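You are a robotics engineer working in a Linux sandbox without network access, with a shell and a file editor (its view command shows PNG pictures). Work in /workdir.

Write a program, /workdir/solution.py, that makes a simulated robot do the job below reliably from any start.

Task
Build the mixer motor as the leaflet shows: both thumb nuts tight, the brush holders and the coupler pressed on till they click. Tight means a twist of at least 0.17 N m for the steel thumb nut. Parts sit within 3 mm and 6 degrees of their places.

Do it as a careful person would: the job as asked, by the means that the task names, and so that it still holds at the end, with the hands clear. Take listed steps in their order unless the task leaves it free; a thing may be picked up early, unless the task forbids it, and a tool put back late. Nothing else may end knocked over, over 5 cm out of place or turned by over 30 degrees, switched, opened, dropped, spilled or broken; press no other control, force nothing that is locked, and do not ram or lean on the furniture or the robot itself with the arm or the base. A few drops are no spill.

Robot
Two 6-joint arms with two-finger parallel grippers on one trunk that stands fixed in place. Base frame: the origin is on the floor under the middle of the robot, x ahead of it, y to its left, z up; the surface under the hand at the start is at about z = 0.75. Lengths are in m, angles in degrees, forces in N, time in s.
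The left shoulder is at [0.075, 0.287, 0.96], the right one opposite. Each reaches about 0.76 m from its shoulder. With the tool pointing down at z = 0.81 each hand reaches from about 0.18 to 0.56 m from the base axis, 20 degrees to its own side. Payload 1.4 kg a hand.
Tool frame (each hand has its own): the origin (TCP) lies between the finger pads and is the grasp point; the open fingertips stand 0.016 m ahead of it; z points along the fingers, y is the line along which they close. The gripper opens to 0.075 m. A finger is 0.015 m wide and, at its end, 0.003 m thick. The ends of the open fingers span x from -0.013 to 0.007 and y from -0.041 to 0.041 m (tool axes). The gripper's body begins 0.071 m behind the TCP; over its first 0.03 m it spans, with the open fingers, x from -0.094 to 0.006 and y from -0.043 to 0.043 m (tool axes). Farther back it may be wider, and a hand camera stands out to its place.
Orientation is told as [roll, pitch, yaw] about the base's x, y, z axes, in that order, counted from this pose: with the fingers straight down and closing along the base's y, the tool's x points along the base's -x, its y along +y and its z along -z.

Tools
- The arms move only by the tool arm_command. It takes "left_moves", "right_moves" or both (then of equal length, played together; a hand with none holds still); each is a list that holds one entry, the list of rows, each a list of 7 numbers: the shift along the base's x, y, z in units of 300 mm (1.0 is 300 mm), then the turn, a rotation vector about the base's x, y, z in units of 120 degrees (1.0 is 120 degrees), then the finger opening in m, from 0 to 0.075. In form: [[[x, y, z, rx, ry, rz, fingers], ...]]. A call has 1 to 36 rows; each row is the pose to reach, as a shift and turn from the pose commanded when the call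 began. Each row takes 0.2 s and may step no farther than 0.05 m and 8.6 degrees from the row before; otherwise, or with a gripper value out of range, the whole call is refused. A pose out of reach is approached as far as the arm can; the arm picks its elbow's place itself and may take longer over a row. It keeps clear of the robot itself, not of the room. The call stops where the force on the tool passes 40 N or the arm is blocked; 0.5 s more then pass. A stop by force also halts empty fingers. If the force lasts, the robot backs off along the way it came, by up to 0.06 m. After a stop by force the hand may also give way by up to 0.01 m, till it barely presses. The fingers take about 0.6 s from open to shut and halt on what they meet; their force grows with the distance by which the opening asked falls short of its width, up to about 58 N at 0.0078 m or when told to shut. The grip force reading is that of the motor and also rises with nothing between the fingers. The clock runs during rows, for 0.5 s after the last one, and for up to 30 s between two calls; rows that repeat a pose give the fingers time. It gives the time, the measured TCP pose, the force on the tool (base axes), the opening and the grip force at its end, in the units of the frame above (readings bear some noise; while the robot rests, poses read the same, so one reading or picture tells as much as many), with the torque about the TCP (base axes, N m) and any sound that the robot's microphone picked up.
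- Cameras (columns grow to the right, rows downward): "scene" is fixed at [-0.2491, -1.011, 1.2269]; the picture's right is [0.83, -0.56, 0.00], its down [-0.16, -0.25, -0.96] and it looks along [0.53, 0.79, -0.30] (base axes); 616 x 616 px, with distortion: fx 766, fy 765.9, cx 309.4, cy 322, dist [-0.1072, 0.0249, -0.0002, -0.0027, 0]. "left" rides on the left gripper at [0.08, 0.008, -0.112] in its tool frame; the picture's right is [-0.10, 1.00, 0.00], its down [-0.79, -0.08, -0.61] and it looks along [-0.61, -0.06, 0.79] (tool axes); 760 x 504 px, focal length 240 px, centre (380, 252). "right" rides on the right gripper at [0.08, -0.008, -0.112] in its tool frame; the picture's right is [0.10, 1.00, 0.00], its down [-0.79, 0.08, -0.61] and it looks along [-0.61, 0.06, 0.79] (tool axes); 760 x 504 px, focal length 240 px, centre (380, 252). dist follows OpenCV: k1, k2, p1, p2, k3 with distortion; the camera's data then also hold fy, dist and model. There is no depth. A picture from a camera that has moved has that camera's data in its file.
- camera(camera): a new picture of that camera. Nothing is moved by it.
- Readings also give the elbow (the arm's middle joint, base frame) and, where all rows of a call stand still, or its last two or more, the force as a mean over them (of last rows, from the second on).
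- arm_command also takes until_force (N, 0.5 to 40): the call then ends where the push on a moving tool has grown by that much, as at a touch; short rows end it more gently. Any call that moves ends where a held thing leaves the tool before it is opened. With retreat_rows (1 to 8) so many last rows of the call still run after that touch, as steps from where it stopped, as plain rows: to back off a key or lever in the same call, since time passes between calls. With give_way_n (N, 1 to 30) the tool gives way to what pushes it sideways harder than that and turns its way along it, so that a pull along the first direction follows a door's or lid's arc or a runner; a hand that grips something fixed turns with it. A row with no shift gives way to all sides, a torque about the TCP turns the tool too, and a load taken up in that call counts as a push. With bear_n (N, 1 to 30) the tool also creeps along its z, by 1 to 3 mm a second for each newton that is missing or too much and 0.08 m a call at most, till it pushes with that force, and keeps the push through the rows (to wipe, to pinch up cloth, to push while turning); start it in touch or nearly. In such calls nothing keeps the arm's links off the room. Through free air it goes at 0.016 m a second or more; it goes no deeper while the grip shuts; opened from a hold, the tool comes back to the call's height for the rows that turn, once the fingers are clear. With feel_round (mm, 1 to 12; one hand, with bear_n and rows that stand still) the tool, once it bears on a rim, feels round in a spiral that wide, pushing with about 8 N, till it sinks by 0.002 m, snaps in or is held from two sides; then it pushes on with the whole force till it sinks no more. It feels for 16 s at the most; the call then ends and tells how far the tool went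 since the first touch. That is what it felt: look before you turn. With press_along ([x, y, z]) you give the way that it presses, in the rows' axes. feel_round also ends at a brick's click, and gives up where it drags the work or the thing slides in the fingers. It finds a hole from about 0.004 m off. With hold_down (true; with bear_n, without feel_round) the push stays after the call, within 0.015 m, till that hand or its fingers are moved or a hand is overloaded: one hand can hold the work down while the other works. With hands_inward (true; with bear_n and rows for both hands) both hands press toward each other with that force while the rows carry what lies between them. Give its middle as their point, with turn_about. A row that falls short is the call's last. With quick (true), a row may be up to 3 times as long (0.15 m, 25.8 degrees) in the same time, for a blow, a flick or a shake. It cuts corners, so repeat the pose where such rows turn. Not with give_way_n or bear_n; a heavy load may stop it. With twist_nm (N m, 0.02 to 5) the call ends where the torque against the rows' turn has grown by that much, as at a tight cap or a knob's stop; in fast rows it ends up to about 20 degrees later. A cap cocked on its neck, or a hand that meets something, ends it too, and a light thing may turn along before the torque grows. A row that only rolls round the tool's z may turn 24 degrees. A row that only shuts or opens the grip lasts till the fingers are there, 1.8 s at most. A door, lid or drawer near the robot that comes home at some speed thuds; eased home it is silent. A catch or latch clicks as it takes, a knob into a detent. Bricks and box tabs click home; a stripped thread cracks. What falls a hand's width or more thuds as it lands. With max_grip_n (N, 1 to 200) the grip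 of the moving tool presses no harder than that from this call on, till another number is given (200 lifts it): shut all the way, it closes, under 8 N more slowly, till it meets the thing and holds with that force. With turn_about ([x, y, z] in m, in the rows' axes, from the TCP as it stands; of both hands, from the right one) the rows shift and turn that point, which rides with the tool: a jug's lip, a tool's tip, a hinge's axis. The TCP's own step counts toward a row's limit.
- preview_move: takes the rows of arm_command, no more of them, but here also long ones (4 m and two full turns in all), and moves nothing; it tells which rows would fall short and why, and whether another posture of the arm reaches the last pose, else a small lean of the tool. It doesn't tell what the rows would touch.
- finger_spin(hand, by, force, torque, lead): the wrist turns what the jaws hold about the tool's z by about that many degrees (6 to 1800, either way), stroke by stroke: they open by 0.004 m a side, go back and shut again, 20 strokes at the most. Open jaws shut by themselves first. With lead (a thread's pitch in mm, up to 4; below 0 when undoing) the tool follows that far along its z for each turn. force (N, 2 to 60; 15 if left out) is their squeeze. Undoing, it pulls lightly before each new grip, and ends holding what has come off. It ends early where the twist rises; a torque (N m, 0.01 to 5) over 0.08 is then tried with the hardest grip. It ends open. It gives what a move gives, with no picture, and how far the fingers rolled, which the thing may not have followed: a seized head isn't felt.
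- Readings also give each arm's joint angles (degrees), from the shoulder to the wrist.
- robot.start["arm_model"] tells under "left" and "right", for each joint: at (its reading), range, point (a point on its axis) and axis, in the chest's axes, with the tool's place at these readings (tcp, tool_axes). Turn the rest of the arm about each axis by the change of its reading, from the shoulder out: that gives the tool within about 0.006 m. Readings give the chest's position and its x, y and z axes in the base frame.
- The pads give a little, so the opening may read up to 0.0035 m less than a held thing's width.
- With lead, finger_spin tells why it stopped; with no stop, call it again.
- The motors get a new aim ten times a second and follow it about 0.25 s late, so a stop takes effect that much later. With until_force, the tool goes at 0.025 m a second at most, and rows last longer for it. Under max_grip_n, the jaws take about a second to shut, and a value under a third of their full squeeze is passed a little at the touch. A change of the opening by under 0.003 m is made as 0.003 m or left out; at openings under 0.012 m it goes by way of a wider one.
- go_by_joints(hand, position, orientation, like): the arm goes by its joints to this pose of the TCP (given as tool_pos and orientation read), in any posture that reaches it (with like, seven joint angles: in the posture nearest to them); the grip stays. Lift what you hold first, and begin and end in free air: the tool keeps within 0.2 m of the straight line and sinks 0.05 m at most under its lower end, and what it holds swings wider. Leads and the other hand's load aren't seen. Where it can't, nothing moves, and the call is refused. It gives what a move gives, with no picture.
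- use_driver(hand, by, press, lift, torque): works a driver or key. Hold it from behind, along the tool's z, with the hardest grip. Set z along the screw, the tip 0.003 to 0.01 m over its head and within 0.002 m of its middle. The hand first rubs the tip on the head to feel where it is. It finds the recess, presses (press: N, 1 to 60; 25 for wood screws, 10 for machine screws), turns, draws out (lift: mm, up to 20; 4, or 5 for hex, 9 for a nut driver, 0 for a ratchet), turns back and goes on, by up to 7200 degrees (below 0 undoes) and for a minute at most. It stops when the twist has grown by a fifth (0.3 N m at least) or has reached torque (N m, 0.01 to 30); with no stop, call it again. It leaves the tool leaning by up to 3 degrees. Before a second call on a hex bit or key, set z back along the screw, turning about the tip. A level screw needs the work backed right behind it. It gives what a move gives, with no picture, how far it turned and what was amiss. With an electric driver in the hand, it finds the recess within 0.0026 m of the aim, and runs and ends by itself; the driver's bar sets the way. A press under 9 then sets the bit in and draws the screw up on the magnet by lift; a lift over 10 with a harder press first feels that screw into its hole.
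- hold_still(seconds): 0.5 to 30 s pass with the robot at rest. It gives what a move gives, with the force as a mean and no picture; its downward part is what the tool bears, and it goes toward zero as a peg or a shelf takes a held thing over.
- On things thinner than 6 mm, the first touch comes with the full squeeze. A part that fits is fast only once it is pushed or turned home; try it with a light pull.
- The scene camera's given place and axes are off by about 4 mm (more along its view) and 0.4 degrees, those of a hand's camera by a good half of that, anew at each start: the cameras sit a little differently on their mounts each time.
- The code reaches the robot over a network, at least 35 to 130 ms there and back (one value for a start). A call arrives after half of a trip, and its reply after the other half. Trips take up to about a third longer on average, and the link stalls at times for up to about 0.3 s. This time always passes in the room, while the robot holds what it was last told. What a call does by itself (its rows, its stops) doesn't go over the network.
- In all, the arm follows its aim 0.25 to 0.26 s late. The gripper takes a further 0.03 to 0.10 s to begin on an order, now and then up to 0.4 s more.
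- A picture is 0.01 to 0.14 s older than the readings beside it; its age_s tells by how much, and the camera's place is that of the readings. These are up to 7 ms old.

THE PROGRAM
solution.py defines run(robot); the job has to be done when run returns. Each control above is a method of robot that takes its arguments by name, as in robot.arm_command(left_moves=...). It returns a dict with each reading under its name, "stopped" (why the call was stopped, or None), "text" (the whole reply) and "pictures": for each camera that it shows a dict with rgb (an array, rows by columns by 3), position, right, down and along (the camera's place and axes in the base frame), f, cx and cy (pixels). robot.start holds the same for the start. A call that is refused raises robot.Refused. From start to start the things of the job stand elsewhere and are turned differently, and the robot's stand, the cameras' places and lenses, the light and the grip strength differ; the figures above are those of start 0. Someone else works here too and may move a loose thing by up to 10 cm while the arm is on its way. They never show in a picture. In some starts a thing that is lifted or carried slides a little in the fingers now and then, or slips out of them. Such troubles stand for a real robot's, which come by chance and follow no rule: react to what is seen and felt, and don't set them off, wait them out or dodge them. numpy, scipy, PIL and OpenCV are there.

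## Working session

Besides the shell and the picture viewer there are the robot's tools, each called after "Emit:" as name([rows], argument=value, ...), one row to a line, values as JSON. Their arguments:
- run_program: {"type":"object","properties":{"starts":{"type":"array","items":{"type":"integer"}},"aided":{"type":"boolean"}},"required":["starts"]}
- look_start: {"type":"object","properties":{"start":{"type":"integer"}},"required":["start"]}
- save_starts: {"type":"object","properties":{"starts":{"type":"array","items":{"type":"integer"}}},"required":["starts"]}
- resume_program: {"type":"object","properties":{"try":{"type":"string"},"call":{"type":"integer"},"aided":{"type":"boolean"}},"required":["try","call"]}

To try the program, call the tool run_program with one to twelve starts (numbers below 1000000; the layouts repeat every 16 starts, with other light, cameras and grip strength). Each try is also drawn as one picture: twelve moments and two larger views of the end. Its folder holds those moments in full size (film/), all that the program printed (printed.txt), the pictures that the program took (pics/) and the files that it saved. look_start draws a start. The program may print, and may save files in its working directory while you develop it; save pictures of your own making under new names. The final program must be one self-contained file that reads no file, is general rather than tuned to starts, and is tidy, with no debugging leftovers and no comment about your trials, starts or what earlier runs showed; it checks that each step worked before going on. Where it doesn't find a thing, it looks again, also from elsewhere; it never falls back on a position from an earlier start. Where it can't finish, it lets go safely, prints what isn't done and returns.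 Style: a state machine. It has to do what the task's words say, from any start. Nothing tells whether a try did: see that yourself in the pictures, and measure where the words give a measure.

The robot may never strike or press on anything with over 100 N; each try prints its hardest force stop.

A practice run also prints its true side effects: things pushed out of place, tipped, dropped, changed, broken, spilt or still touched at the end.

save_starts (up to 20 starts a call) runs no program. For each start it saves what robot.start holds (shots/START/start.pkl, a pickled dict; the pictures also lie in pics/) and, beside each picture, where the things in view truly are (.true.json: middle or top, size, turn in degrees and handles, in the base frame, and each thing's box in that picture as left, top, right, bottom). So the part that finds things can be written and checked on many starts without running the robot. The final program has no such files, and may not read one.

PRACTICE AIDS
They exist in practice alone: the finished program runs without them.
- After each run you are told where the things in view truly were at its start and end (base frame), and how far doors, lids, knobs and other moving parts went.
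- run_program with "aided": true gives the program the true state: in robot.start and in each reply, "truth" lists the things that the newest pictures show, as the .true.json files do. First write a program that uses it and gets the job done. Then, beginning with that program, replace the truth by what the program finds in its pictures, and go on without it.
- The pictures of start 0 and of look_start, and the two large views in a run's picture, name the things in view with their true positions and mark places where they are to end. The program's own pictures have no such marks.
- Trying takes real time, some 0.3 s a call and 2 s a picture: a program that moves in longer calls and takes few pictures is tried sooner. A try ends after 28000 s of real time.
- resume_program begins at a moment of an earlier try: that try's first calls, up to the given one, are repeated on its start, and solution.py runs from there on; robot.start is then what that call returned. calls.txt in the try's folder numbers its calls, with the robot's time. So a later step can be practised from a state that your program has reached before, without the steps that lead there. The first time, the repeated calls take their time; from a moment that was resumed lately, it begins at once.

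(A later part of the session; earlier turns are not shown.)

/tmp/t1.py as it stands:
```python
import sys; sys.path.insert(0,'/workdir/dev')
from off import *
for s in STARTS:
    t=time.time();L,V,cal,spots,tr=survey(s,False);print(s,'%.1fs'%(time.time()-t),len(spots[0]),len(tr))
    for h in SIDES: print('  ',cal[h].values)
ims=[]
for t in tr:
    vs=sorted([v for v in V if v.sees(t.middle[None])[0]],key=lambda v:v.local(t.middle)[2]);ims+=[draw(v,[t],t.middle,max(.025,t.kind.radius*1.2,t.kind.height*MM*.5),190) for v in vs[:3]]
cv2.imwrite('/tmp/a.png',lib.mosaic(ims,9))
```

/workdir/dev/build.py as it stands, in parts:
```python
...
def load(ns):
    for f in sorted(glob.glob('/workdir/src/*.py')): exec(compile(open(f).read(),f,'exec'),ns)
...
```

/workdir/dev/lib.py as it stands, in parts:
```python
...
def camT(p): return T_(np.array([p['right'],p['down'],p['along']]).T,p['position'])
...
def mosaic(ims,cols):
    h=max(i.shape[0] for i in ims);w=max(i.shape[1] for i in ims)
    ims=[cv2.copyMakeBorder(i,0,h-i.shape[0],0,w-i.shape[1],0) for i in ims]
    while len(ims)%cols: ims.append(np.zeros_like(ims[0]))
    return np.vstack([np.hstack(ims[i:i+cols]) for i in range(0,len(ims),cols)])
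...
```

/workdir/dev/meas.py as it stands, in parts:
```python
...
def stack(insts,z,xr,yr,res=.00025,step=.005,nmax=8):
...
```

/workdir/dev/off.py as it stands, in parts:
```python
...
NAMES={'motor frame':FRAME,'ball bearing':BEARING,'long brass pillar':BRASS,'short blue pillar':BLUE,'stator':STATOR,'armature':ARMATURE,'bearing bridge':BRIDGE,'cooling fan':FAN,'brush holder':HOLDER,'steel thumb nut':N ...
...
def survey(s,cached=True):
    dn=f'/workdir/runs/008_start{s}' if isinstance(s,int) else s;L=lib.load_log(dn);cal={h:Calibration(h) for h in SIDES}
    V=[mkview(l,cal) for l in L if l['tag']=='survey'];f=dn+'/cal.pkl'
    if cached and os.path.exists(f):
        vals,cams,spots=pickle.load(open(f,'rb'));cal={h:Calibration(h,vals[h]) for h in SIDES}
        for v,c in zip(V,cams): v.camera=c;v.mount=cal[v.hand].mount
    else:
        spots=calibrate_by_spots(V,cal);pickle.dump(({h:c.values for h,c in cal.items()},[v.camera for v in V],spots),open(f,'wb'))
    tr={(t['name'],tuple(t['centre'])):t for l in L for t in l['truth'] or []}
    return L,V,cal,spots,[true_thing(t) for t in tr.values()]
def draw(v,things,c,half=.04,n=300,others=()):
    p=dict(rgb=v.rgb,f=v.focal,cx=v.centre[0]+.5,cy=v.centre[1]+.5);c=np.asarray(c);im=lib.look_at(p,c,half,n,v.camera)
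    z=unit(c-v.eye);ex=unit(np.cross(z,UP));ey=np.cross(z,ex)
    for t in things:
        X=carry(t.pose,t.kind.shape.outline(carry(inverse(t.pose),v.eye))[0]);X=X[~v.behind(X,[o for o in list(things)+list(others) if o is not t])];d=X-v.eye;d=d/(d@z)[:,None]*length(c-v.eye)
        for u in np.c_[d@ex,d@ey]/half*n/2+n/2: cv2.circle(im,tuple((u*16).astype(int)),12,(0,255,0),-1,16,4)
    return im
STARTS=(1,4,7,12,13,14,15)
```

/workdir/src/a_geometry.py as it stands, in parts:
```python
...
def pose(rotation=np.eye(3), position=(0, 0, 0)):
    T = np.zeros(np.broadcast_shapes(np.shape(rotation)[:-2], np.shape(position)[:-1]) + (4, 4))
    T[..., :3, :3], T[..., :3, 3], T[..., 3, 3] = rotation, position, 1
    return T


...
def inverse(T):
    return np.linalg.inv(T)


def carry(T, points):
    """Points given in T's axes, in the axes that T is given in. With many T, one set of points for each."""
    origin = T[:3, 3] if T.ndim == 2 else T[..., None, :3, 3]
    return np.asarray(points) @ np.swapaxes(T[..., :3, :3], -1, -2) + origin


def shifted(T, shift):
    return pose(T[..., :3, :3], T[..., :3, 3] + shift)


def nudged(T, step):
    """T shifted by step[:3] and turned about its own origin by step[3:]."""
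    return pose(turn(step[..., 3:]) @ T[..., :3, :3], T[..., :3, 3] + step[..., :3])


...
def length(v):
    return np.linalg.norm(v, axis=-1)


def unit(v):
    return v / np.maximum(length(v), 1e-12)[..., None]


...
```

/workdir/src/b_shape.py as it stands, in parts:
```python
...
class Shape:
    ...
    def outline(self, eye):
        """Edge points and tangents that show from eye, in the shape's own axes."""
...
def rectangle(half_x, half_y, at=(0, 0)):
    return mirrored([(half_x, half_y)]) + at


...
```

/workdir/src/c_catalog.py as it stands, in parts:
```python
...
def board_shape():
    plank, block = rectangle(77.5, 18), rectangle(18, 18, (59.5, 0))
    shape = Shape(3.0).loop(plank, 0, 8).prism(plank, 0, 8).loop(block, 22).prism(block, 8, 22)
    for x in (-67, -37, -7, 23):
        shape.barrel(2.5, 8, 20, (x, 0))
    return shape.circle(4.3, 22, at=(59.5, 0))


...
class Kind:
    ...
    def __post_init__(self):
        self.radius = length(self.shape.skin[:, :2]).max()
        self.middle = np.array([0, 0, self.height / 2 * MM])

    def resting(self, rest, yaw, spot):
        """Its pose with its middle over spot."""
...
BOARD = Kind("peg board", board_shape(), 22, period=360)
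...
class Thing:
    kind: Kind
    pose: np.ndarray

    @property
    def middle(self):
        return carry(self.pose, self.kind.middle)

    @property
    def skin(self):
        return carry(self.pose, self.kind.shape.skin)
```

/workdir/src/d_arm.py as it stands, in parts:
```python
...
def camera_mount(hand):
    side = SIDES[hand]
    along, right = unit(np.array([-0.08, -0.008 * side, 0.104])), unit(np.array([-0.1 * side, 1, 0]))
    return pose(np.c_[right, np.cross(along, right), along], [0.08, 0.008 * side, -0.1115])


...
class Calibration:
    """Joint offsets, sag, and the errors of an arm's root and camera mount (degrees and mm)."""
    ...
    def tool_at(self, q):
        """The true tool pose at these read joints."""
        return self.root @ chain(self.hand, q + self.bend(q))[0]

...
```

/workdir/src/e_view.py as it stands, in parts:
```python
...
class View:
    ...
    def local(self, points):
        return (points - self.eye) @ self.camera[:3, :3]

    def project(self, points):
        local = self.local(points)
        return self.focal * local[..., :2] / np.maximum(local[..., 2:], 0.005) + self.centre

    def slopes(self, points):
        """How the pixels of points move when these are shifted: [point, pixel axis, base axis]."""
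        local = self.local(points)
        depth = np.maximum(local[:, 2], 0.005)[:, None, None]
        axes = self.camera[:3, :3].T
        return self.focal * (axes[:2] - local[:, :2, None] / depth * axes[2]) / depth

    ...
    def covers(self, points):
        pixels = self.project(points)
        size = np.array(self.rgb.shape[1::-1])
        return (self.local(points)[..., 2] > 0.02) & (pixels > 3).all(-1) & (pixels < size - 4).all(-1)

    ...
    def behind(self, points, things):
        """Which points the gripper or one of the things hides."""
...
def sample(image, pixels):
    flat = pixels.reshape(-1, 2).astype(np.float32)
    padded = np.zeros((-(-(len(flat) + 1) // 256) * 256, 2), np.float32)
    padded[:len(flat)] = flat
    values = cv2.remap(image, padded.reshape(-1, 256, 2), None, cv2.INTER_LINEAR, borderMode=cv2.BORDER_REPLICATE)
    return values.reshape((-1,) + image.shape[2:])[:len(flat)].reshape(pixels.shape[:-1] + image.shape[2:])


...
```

View /tmp/a.png

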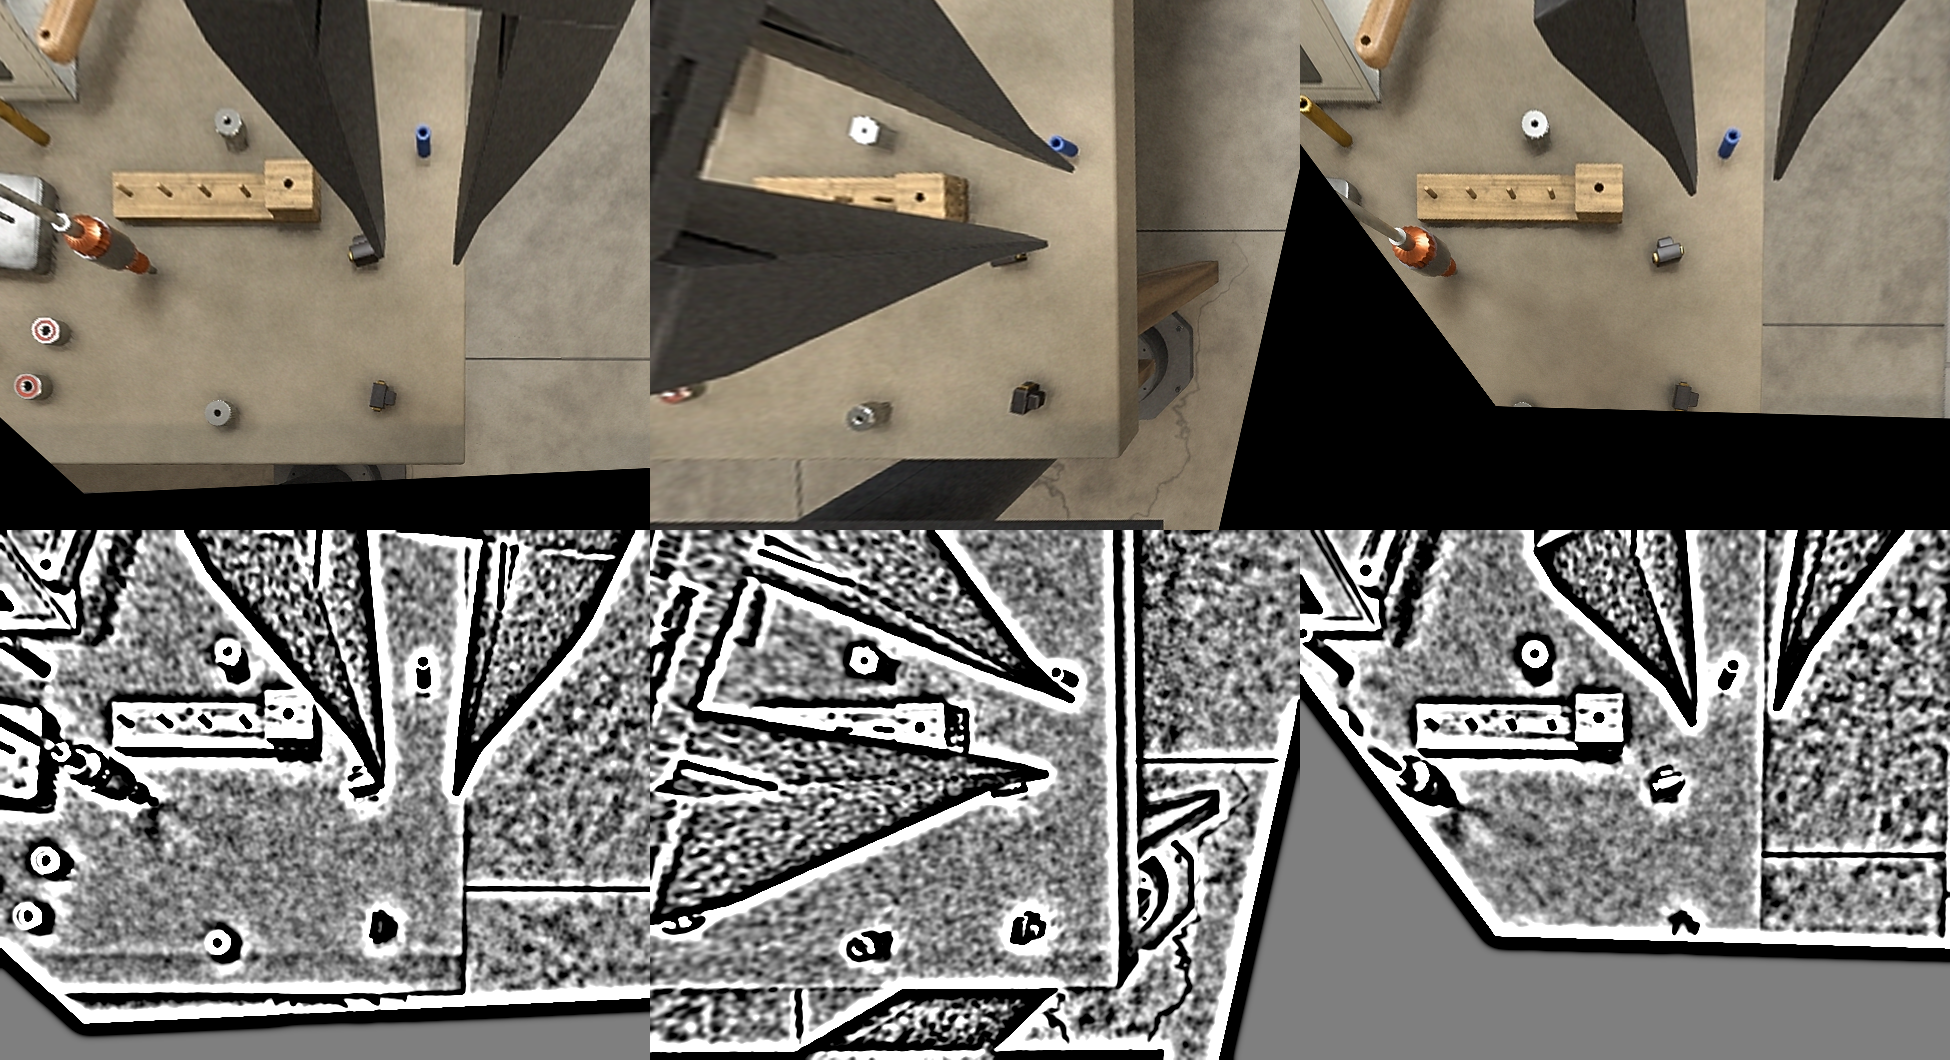

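```bash
cd /workdir; sed -i "s/for t in l\['truth'\] or \[\]}/for t in l['truth'] or [] if t['name'] in NAMES}/" dev/off.py; python3 - <<'E'
import sys; sys.path.insert(0,'/workdir/dev')
from off import *
for s in STARTS:
    L=pickle.load(open(f'runs/008_start{s}/log.pkl','rb'));tr={(t['name'],tuple(t['centre'])):t for l in L for t in l['truth'] or [] if t['name'] not in NAMES or t['name']=='peg board'}
    print(s,[(t['name'],t['centre'],t['size'],t['yaw']) for t in tr.values()])
E
python3 /tmp/t1.py
```

```text
1 [('casing', [0.612, 0.59, 0.759], [0.07, 0.042, 0.018], -95.0), ('peg board', [0.545, -0.225, 0.761], [0.2, 0.044, 0.022], -90.0), ('leaflet', [0.754, 0.078, 0.917], [0.33, 0.233, 0.335], -90.0), ('wire brush', [0.77, -0.15, 0.77], [0.266, 0.03, 0.04], -20.0), ('steel motor plate', [1.03, -0.15, 0.753], [0.16, 0.11, 0.006], -90.0)]
4 []
7 [('peg board', [0.395, -0.275, 0.761], [0.2, 0.044, 0.022], -90.0), ('wire brush', [0.62, -0.2, 0.77], [0.266, 0.03, 0.04], -20.0), ('leaflet', [0.604, 0.028, 0.917], [0.33, 0.233, 0.335], -90.0), ('casing', [0.462, 0.54, 0.759], [0.07, 0.042, 0.018], -95.0)]
12 [('leaflet', [0.754, 0.128, 0.917], [0.33, 0.233, 0.335], -90.0), ('peg board', [0.525, -0.169, 0.761], [0.2, 0.044, 0.022], -91.0), ('casing', [0.612, 0.64, 0.759], [0.07, 0.042, 0.018], -95.0), ('casing', [0.655, 0.73, 0.759], [0.092, 0.055, 0.018], -65.0), ('wire brush', [0.77, -0.1, 0.77], [0.266, 0.03, 0.04], -20.0)]
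13 []
14 [('peg board', [0.545, -0.125, 0.761], [0.2, 0.044, 0.022], -90.0)]
15 []
1 4.1s 572 17
   [-1.47 -0.05 -0.55  0.02 -0.08 -2.73  0.04  0.04  0.35  0.72 -0.08 -0.14 -0.2   0.13  0.1  -0.01  1.12  0.15 -2.28 -0.05 -0.13  0.01]
   [-1.24 -0.71 -0.64 -2.96  0.13  3.55  0.04  0.04  0.41  0.57  0.07  0.14 -0.24 -0.14 -0.13 -0.01 -2.9  -0.05  3.77 -0.3  -0.02 -0.01]
4 4.0s 612 16
   [-1.65  0.47  0.32  0.68  0.46  0.29  0.04  0.04  0.28  0.7  -0.1  -1.47  0.14  0.27  0.32 -0.01  1.73 -1.02 -2.91  0.05  0.01  0.04]
   [-1.82 -0.22 -0.73 -1.68  1.1   4.9   0.04  0.04  0.4   0.56  0.09  1.47 -0.08  0.22 -0.12 -0.01 -0.45 -1.61  0.27 -0.16 -0.01  0.02]
7 3.6s 741 17
   [ 0.89 -0.2  -0.27 -3.4   0.1   0.86  0.05  0.04  0.4   0.79  0.04 -0.84  0.09  0.47  0.06  0.   -0.88 -0.06 -1.64  0.03 -0.28 -0.01]
   [ 0.68 -0.08 -0.38 -0.89  0.23  1.18  0.04  0.04  0.39  0.64 -0.04  0.84 -0.18  0.08  0.4   0.   -2.84 -0.38  2.06 -0.12 -0.01  0.01]
12 4.0s 610 17
   [ 0.5  -0.8  -0.26 -1.14 -2.04 -0.58  0.04  0.04  0.31  0.69  0.02  2.31 -0.23 -0.07 -0.17  0.   -1.37 -1.11  1.26  0.06  0.15  0.04]
   [ 0.33 -0.03 -0.57 -0.46 -0.4  -2.07  0.04  0.04  0.34  0.74 -0.02 -2.31 -0.28 -0.01  0.08  0.    0.29  0.09 -2.56  0.23 -0.25  0.01]
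13 4.6s 655 16
   [-0.23 -0.02 -0.42 -0.39 -2.19  0.62  0.05  0.04  0.42  0.6  -0.06  2.12 -0.11  0.37 -0.18 -0.   -1.19  0.16  0.4   0.15  0.04 -0.01]
   [-1.55  0.14 -0.72 -2.13  2.09 -2.76  0.04  0.05  0.47  0.72  0.05 -2.11 -0.21 -0.02  0.47 -0.01  1.28 -1.02 -2.96 -0.02 -0.05  0.05]
14 4.3s 753 17
   [ 2.06  0.2  -0.18 -1.35 -0.31 -3.96  0.04  0.04  0.32  0.65  0.13 -1.52  0.14  0.02  0.26  0.01  2.28 -2.11 -2.2   0.08  0.18  0.1 ]
   [ 2.73  0.07  0.2   3.05 -2.66 -1.42  0.04  0.04  0.3   0.71 -0.13  1.52  0.    0.29  0.    0.01  0.79 -1.67 -0.13 -0.03  0.1   0.06]
15 5.0s 669 16
   [-0.28 -0.19 -0.25 -0.2  -0.07 -1.62  0.04  0.04  0.4   0.77 -0.02 -0.92 -0.08 -0.08  0.09 -0.    1.48  2.26 -3.26  0.08 -0.24 -0.06]
   [-0.22 -0.44 -0.32 -0.58 -0.72  2.83  0.04  0.04  0.47  0.59  0.01  0.92 -0.14  0.05 -0.09 -0.    1.81  0.74 -2.97  0.11 -0.17 -0.05]
```

View /tmp/a.png

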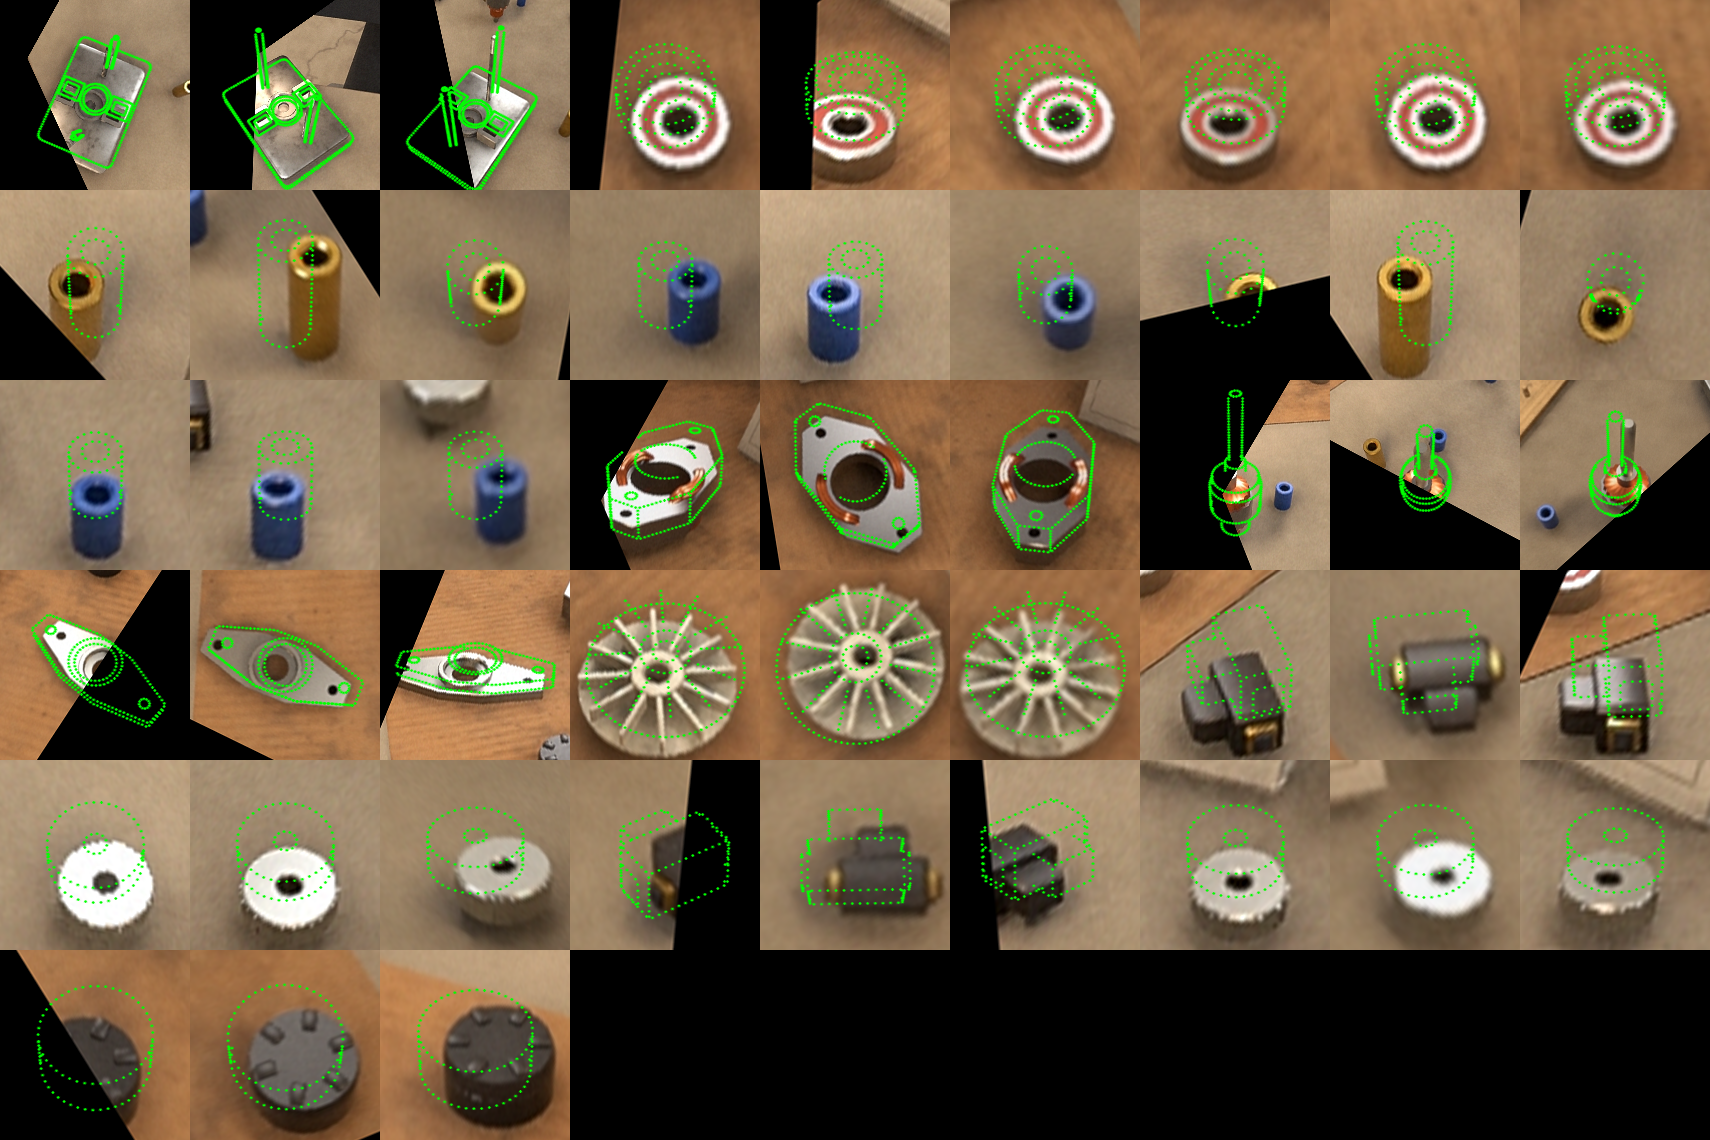

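```bash
cd /workdir; cat > /tmp/t1.py <<'E'
import sys; sys.path.insert(0,'/workdir/dev')
from off import *
for s in STARTS:
    L,V,cal,(P,n),tr=survey(s);z=(P[:,2]-BENCH)*1e3;print(s,np.histogram(z,np.arange(-20,21,2))[0], 'truth foot',L[0]['truth'][0]['foot_top_z'])
E
python3 /tmp/t1.py
```

```text
1 [ 1  1  1  0  4  8  5  7  7 52 62  8 12 11 10 16 14  5 15 11] truth foot [0.75, 0.858]
4 [ 0  1  0  2  0  2  5  7  8 77 78 11 13 12 10 10  9  8  1  2] truth foot [0.75, 0.858]
7 [ 0  0  0  1  0  1  5  6 16 34 33 12  7  1  7  3  6 13  6  2] truth foot [0.75, 0.858]
12 [ 0  1  0  0  0  2  2  3  8 36 56 13  8  5 18  5  7 15 10 15] truth foot [0.75, 0.858]
13 [ 0  0  2  0  1  1  5  4  8 22 35 13 23  2  9  6  2 19  6  6] truth foot [0.75, 0.858]
14 [ 0  0  0  0  0  2  5 33 20 58 57 17 27 11 10  8  5  8  5 10] truth foot [0.75, 0.858]
15 [ 0  2  1  2  2  5  1  6  6 50 56 12 14  5  7  8  7 16 12  9] truth foot [0.75, 0.858]
```

```bash
cd /workdir; cat > src/g_fit.py <<'E'


# ---------------------------------------------------------------- fitting models to pictures

ON_BENCH = np.array([20, 20, 0.3, 0.1, 0.1, 20.0])      # how far a pose may be off, in mm and degrees


class Sighting:
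    """The edges of one thing that should show in one view."""

    def __init__(self, view, thing, others=()):
        self.view, shape = view, thing.kind.shape
        points, tangents = shape.outline(carry(inverse(thing.pose), view.eye))
        placed = carry(thing.pose, points)
        keep = view.covers(placed)
        if keep.any():
            keep[keep] = ~view.behind(placed[keep], in_line(view.eye, thing, others))
        self.share = keep.mean()
        self.points, self.tangents = points[keep], tangents[keep]
        run = (view.slopes(placed[keep]) @ (self.tangents @ thing.pose[:3, :3].T)[..., None])[..., 0]
        self.weights = np.minimum(length(run) * shape.spacing * MM / 2.5, 1)
        self.along = unit(run)
        self.across = self.along[:, ::-1] * [1, -1]
        self.size = self.weights.sum()

    def scores(self, poses):
        """For each pose, how much of the outline lies on edges of the right direction."""
        pick = slice(None, None, len(self.points) // 120 + 1)
        field = sample(self.view.edge_field, self.view.project(carry(poses, self.points[pick])))
        x, y = self.across[pick].T
        return (field * np.c_[x * x - y * y, 2 * x * y]).sum(-1) @ self.weights[pick] * pick.step

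    def misses(self, T, reach):
        """Pixels from each model point to the edge that fits it best, and how clear that edge is."""
        steps = np.arange(-reach - 1, reach + 1.01, 0.5)
        line = self.view.project(carry(T, self.points))[:, None] + steps[:, None] * self.across[:, None]
        tones = sum(sample(self.view.tones, line + k * self.along[:, None]) / 3 / TONE_SCALE for k in (-0.8, 0, 0.8))
        slope = length(tones[:, 2:] - tones[:, :-2])
        before, here, after = slope[:, :-2], slope[:, 1:-1], slope[:, 2:]
        miss = steps[2:-2] + 0.25 * (before - after) / np.minimum(before + after - 2 * here, -1e-9)
        clear = ((here > before) & (here >= after)) * here ** 2 / (here ** 2 + 0.07 ** 2)
        best = np.arange(len(miss)), (clear * here ** 0.3 * np.exp(-0.5 * (miss / (0.6 * reach)) ** 2)).argmax(1)
        return np.clip(miss[best], -reach, reach), clear[best]

    def terms(self, T, reach):
        """Normal equations for a step (mm, degrees) of T."""
        miss, clear = self.misses(T, reach)
        placed = carry(T, self.points)
        J = (self.across[:, None] @ self.view.slopes(placed))[:, 0]
        J = np.c_[J, np.cross(placed - T[:3, 3], J)] * STEP
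        weighted = J.T * (self.weights * clear / (1 + (miss / (0.3 * reach)) ** 2))
        return weighted @ J, weighted @ miss

    def match(self, T):
        """The weight of the model points that lie on an edge, beyond those that would by chance."""
        miss, clear = self.misses(T, 2.5)
        close = max(0.6, 0.4 * MM * self.view.focal / self.view.local(T[:3, 3])[2])
        return self.weights @ (clear * (1.4 * np.exp(-0.5 * (miss / close) ** 2) - 0.4))


def in_line(eye, thing, others):
    """Those of the others that may stand between eye and thing."""
    sight, found = thing.middle - eye, []
    for other in others:
        to_other = other.middle - eye
        along = np.clip(to_other @ sight / (sight @ sight), 0, 1)
        if other is not thing and length(to_other - along * sight) < other.kind.extent + thing.kind.extent:
            found.append(other)
    return found


def sightings(thing, views, others=(), most=6):
    """The views that show most of the thing."""
    near = [view for view in views if view.local(thing.middle)[2] > 0.03 and length(view.eye - thing.middle) < 0.6]
    found = [Sighting(view, thing, others) for view in near if view.covers(thing.skin[::5]).any()]
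    return sorted((s for s in found if s.size > 4 and s.share > 0.25), key=lambda s: -s.size)[:most]


def refine(thing, seen, spread, reaches=(3, 2.5, 2, 1.5, 1.5), expected=None, axes=np.eye(3)):
    """Moves the thing onto the edges seen. spread, in the given axes, tells how far it may be from expected."""
    expected = thing.pose if expected is None else expected
    frame = np.kron(np.eye(2), axes)
    prior, slack = frame @ np.diag(spread ** -2.0) @ frame.T, np.diag(VIEW_SLACK[:3] ** -2)
    shifts = np.zeros((len(seen), 3))
    for reach in reaches:
        H, g, own = prior.copy(), prior @ (gap(thing.pose, expected) / STEP), []
        for sighting, shift in zip(seen, shifts):
            Hv, gv = sighting.terms(shifted(thing.pose, shift * MM), reach)
            K = np.linalg.solve(Hv[:3, :3] + slack, np.c_[Hv[:3], gv[:3] - slack @ shift]) * (len(seen) > 1)
            H, g = H + Hv - Hv[:, :3] @ K[:, :6], g + gv - Hv[:, :3] @ K[:, 6]
            own.append(K)
        step = np.linalg.solve(H, g)
        thing.pose = nudged(thing.pose, step * STEP)
        shifts += [K[:, 6] - K[:, :6] @ step for K in own]
    matches = [s.match(shifted(thing.pose, shift * MM)) for s, shift in zip(seen, shifts)]
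    return sum(matches) / sum(s.size for s in seen)


def steps_grid(*axes):
    """All pose steps that combine the given values (mm and degrees)."""
    return np.stack(np.meshgrid(*axes, indexing="ij"), -1).reshape(-1, 6) * STEP


def either_way(limit, step):
    return step * np.arange(-round(limit / step), round(limit / step) + 1)


def best_of(poses, seen):
    return poses[np.argmax(sum(sighting.scores(poses) for sighting in seen))]


def relocate(thing, views, others=(), within=6.0):
    """Finds a thing on the bench near where it is thought to be. Returns how well it matches (0 to 1)."""
    seen = sightings(thing, views, others)
    if not seen:
        return 0.0
    fine = np.degrees(1.5 * MM / thing.kind.radius)
    turns = either_way(min(3 * fine, 20), fine) if thing.turns else [0]
    shifts = either_way(within, 1.0 if within < 8 else 1.5)
    thing.pose = best_of(nudged(thing.pose, steps_grid(shifts, shifts, [0], [0], [0], turns)), seen[:3])
    return refine(thing, sightings(thing, [s.view for s in seen], others) or seen, ON_BENCH)
E
python3 - <<'E'
s=open('/workdir/src/c_catalog.py').read()
s=s.replace('''        self.middle = np.array([0, 0, self.height / 2 * MM])
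''','''        self.middle = np.array([0, 0, self.height / 2 * MM])
        self.extent = length(self.shape.skin - self.middle).max()
''')
s+='''
    @property
    def turns(self):
        """Whether a turn about the vertical changes its looks."""
        return self.kind.period > 0 or abs(self.pose[2, 2]) < 0.9
'''
s=s.replace('''    plank, block = rectangle(77.5, 18), rectangle(18, 18, (59.5, 0))''','''    plank, block = rectangle(100, 18), rectangle(20, 22, (80, 0))''')
open('/workdir/src/c_catalog.py','w').write(s)
E
cat > /tmp/t1.py <<'E'
import sys; sys.path.insert(0,'/workdir/dev')
from off import *
ims=[]
for s in STARTS:
    L,V,cal,(P,n),tr=survey(s);D=[];t0=time.time();Q=[]
    for t in tr:
        if t.kind is BOARD: continue
        o=Thing(t.kind,t.pose.copy());q=relocate(o,V,[x for x in tr if x is not t],14);D.append(np.r_[t.middle[:2],gap(t.pose,o.pose)/STEP]);Q.append(q)
        if s==15:
            ims+=[draw(x.view,[o],o.middle,max(.025,t.kind.radius*1.2,t.kind.height*MM*.5),190) for x in sightings(o,V)[:3]]
    D=np.array(D);A=np.c_[np.ones(len(D)),D[:,:2]-[.4,0]];c=np.linalg.lstsq(A,D[:,2:5],rcond=None)[0];print(s,'%.1f'%(time.time()-t0),c.T.ravel(),(D[:,2:5]-A@c).std(0),np.array(Q))
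cv2.imwrite('/tmp/a.png',lib.mosaic(ims,9))
E
python3 /tmp/t1.py
```

```text
1 1.3 [-11.44  -9.69   6.77  -5.58 -37.89   0.62  -0.2    0.71  -0.51] [2.05 2.92 0.13] [0.2  0.25 0.23 0.27 0.06 0.11 0.2  0.09 0.08 0.27 0.35 0.1  0.26 0.15 0.01 0.22]
4 1.1 [ -8.06   1.66  18.68 -10.13 -15.38  -5.25  -0.73   1.89  -0.67] [1.71 2.78 0.35] [0.41 0.64 0.42 0.32 0.08 0.39 0.25 0.35 0.32 0.62 0.39 0.16 0.3  0.32 0.18 0.31]
7 1.2 [-13.51  -3.74  -5.83   5.82  15.28   0.04  -0.25   0.74   0.27] [1.09 1.91 0.35] [0.45 0.14 0.15 0.15 0.48 0.25 0.33 0.11 0.26 0.59 0.18 0.17 0.21 0.27 0.25 0.09]
12 1.2 [ -9.78 -21.54  -0.97  -0.63   4.23   0.39  -0.26   0.14  -0.43] [0.78 2.05 0.2 ] [0.18 0.2  0.27 0.27 0.24 0.13 0.21 0.26 0.27 0.15 0.32 0.25 0.13 0.17 0.18 0.18]
13 1.3 [-11.37  -3.38   8.88  -4.81 -18.81  -1.61  -0.35   0.57  -0.64] [1.59 1.28 0.35] [0.36 0.66 0.38 0.37 0.73 0.31 0.09 0.44 0.3  0.56 0.66 0.09 0.46 0.3  0.13 0.46]
14 1.4 [  0.05  -2.83 -34.89  11.86   9.5   -1.78  -0.46   1.8   -0.26] [1.69 1.52 0.27] [0.2  0.5  0.67 0.38 0.17 0.31 0.24 0.16 0.23 0.61 0.21 0.17 0.3  0.12 0.14 0.06]
15 1.6 [ -8.73 -14.93  -0.63  -5.24  -6.4    1.88  -0.29   1.46   0.22] [2.02 3.75 0.32] [0.45 0.19 0.27 0.28 0.22 0.34 0.3  0.1  0.2  0.27 0.36 0.14 0.25 0.18 0.13 0.13]
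```

View /tmp/a.png

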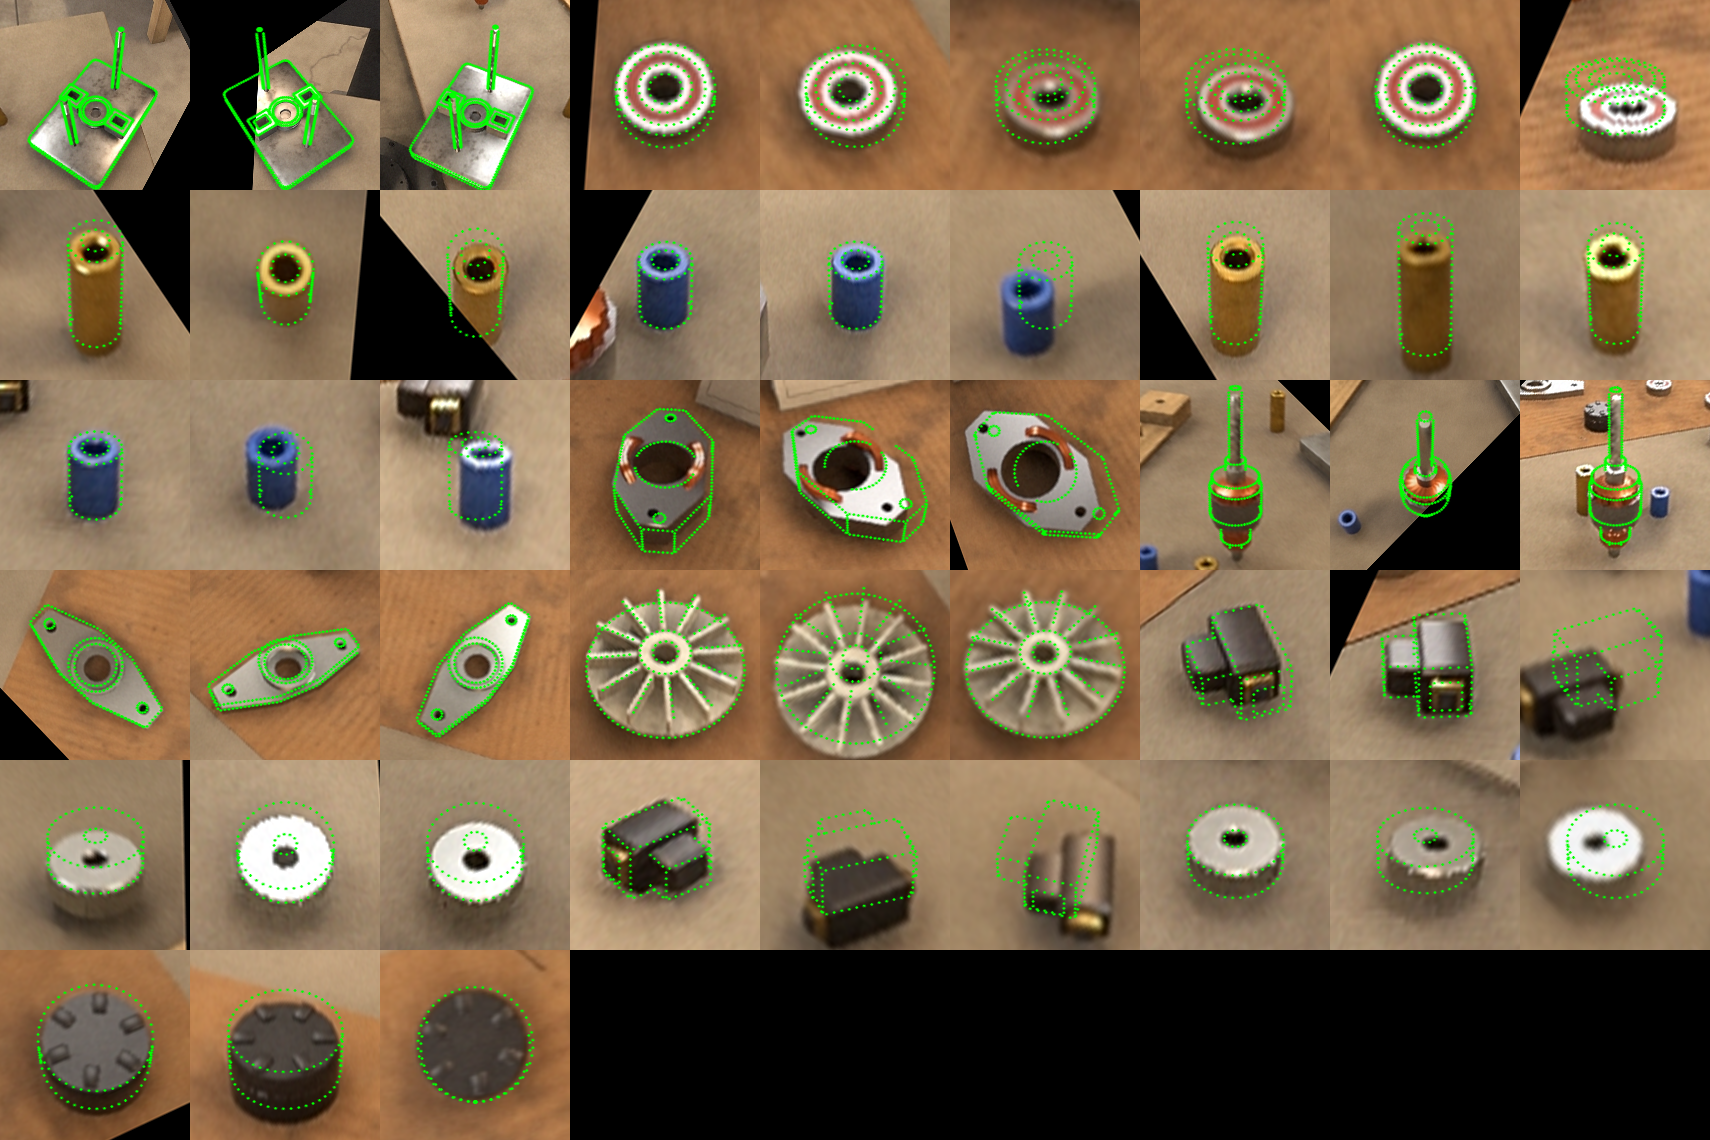

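```bash
cd /workdir; cat > /tmp/t1.py <<'E'
import sys; sys.path.insert(0,'/workdir/dev')
from off import *
s=15
L,V,cal,(P,n),tr=survey(s);S=pickle.load(open(f'runs/008_start{s}/sfm.pkl','rb'))
for i,v in enumerate(V): print(v.hand[0],gap(S['Ts'][i],v.camera)/STEP,gap(cal[v.hand].tool_at(v.joints)@v.mount,v.camera)/STEP,gap(lib.camT(L[i+1]['pic']),Calibration(v.hand,np.zeros(22)).tool_at(v.joints)@camera_mount(v.hand))/STEP)
print(np.histogram((S['X'][:,2]-BENCH)*1e3,np.arange(-20,21,2))[0])
E
python3 /tmp/t1.py
```

```text
l [-2.41  3.6   0.5  -0.25  1.01 -0.02] [-0.2  -0.06  0.18 -0.02 -0.02 -0.02] [-1.08  0.89 -0.35 -0.04  0.01 -0.16]
l [-2.54  3.59 -2.37 -0.26  0.94 -0.01] [ 0.03 -0.03 -0.03  0.    0.02 -0.13] [-1.31  0.49 -0.71  0.04 -0.02 -0.07]
l [-1.02  5.8  -4.65 -0.37  0.9  -0.07] [-0.06 -0.1   0.15 -0.06 -0.01 -0.06] [-0.6   0.78 -0.57  0.04  0.01 -0.13]
l [-2.71  2.37  0.08 -0.24  0.99 -0.03] [ 0.33 -0.24  0.08 -0.07 -0.06  0.09] [-1.    0.89 -0.33 -0.01  0.07 -0.07]
l [-0.99  3.65 -3.96 -0.32  0.86  0.02] [-0.12 -0.37 -0.11 -0.   -0.01 -0.07] [-0.5   0.69 -0.3  -0.05 -0.04 -0.15]
l [-2.5   1.69 -1.62 -0.22  0.95 -0.01] [ 0.01 -0.04  0.01 -0.    0.01  0.05] [-1.07  0.8  -0.43  0.05  0.04 -0.11]
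l [-1.07  1.27 -2.92 -0.19  0.89 -0.02] [ 0.22  0.35  0.08  0.03 -0.01  0.11] [-0.54  1.09 -0.58 -0.   -0.04 -0.18]
l [-3.41  0.33 -0.63 -0.29  0.91 -0.02] [ 0.02 -0.03 -0.05 -0.02  0.02  0.01] [-1.17  0.66 -0.56  0.02  0.04 -0.14]
l [-3.07  1.81  1.5  -0.33  1.   -0.09] [ 0.13  0.26  0.06  0.04 -0.03  0.03] [-1.26  0.99 -0.15 -0.06 -0.02 -0.14]
l [-2.28  0.95 -0.4  -0.29  0.94 -0.04] [-0.17 -0.62 -0.14 -0.04  0.04 -0.1 ] [-1.14  0.19 -0.38  0.02 -0.03 -0.16]
l [-2.05  2.71 -2.14 -0.28  0.87 -0.11] [ 0.15  0.61 -0.11  0.07  0.01  0.09] [-0.88  0.18 -0.06  0.01  0.   -0.12]
l [-2.89  3.36 -0.74 -0.24  0.97 -0.01] [-0.34  0.18 -0.14  0.03  0.03 -0.16] [-1.1   0.41 -0.44 -0.02 -0.03 -0.11]
r [-2.23 -4.97  1.91 -0.15  0.93  0.09] [ 0.03  0.01  0.04  0.05 -0.03  0.05] [-0.38  0.8   0.74 -0.03  0.02  0.09]
r [-2.34 -5.17 -0.59 -0.12  0.9   0.04] [ 0.19  0.07  0.11 -0.   -0.03  0.09] [-0.08  0.61  0.55 -0.04 -0.01  0.07]
r [ -7.57 -10.57  -4.39   0.13   0.69  -0.2 ] [ 0.04  0.02 -0.06  0.01 -0.    0.03] [ 0.1   0.26  0.66 -0.05 -0.06  0.08]
r [-1.87 -3.59  1.69 -0.2   1.03  0.1 ] [ 0.29  0.32 -0.04  0.05 -0.01 -0.05] [-0.37  0.51  0.91 -0.08  0.    0.09]
r [-2.   -4.77 -1.39 -0.17  0.8  -0.18] [-0.06  0.06  0.08  0.01 -0.01  0.02] [ 0.1   0.32  0.81 -0.09 -0.04  0.11]
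r [-2.49 -3.34 -1.26 -0.12  0.87  0.05] [ 0.03 -0.47 -0.33 -0.11  0.05 -0.06] [-0.35  0.81  0.86 -0.04  0.03  0.08]
r [-1.49 -3.22 -2.56 -0.02  0.81  0.02] [-0.09 -0.25 -0.02 -0.03  0.01 -0.04] [ 0.39  0.56  0.58 -0.08 -0.07  0.05]
r [-2.53 -2.57 -0.44 -0.12  1.01  0.09] [-0.11  0.04  0.1   0.01  0.01 -0.04] [-0.4   0.44  0.21 -0.05  0.02  0.12]
r [-1.95 -2.82  1.8  -0.14  1.01  0.1 ] [ 0.24  0.05  0.09  0.04 -0.09 -0.21] [-0.25  0.3   0.56 -0.07  0.01  0.11]
r [-2.73 -2.74 -0.21 -0.1   0.89  0.11] [-0.36  0.36 -0.09  0.02  0.04  0.2 ] [-0.23  1.38  0.73 -0.05 -0.    0.1 ]
r [-2.86 -0.95 -0.5  -0.49  0.8  -0.12] [ 0.07 -0.18  0.08 -0.02 -0.01 -0.04] [-0.3   1.69  0.85 -0.03 -0.03  0.08]
r [-2.65 -5.26  0.87 -0.13  0.91  0.08] [-0.25  0.05  0.03 -0.01  0.06  0.01] [-0.59  0.91  0.52 -0.08 -0.02  0.13]
[  0   0   0   1   1   5   5  12  87 138  34  16  38  40  15  16   8   6  10  19]
```

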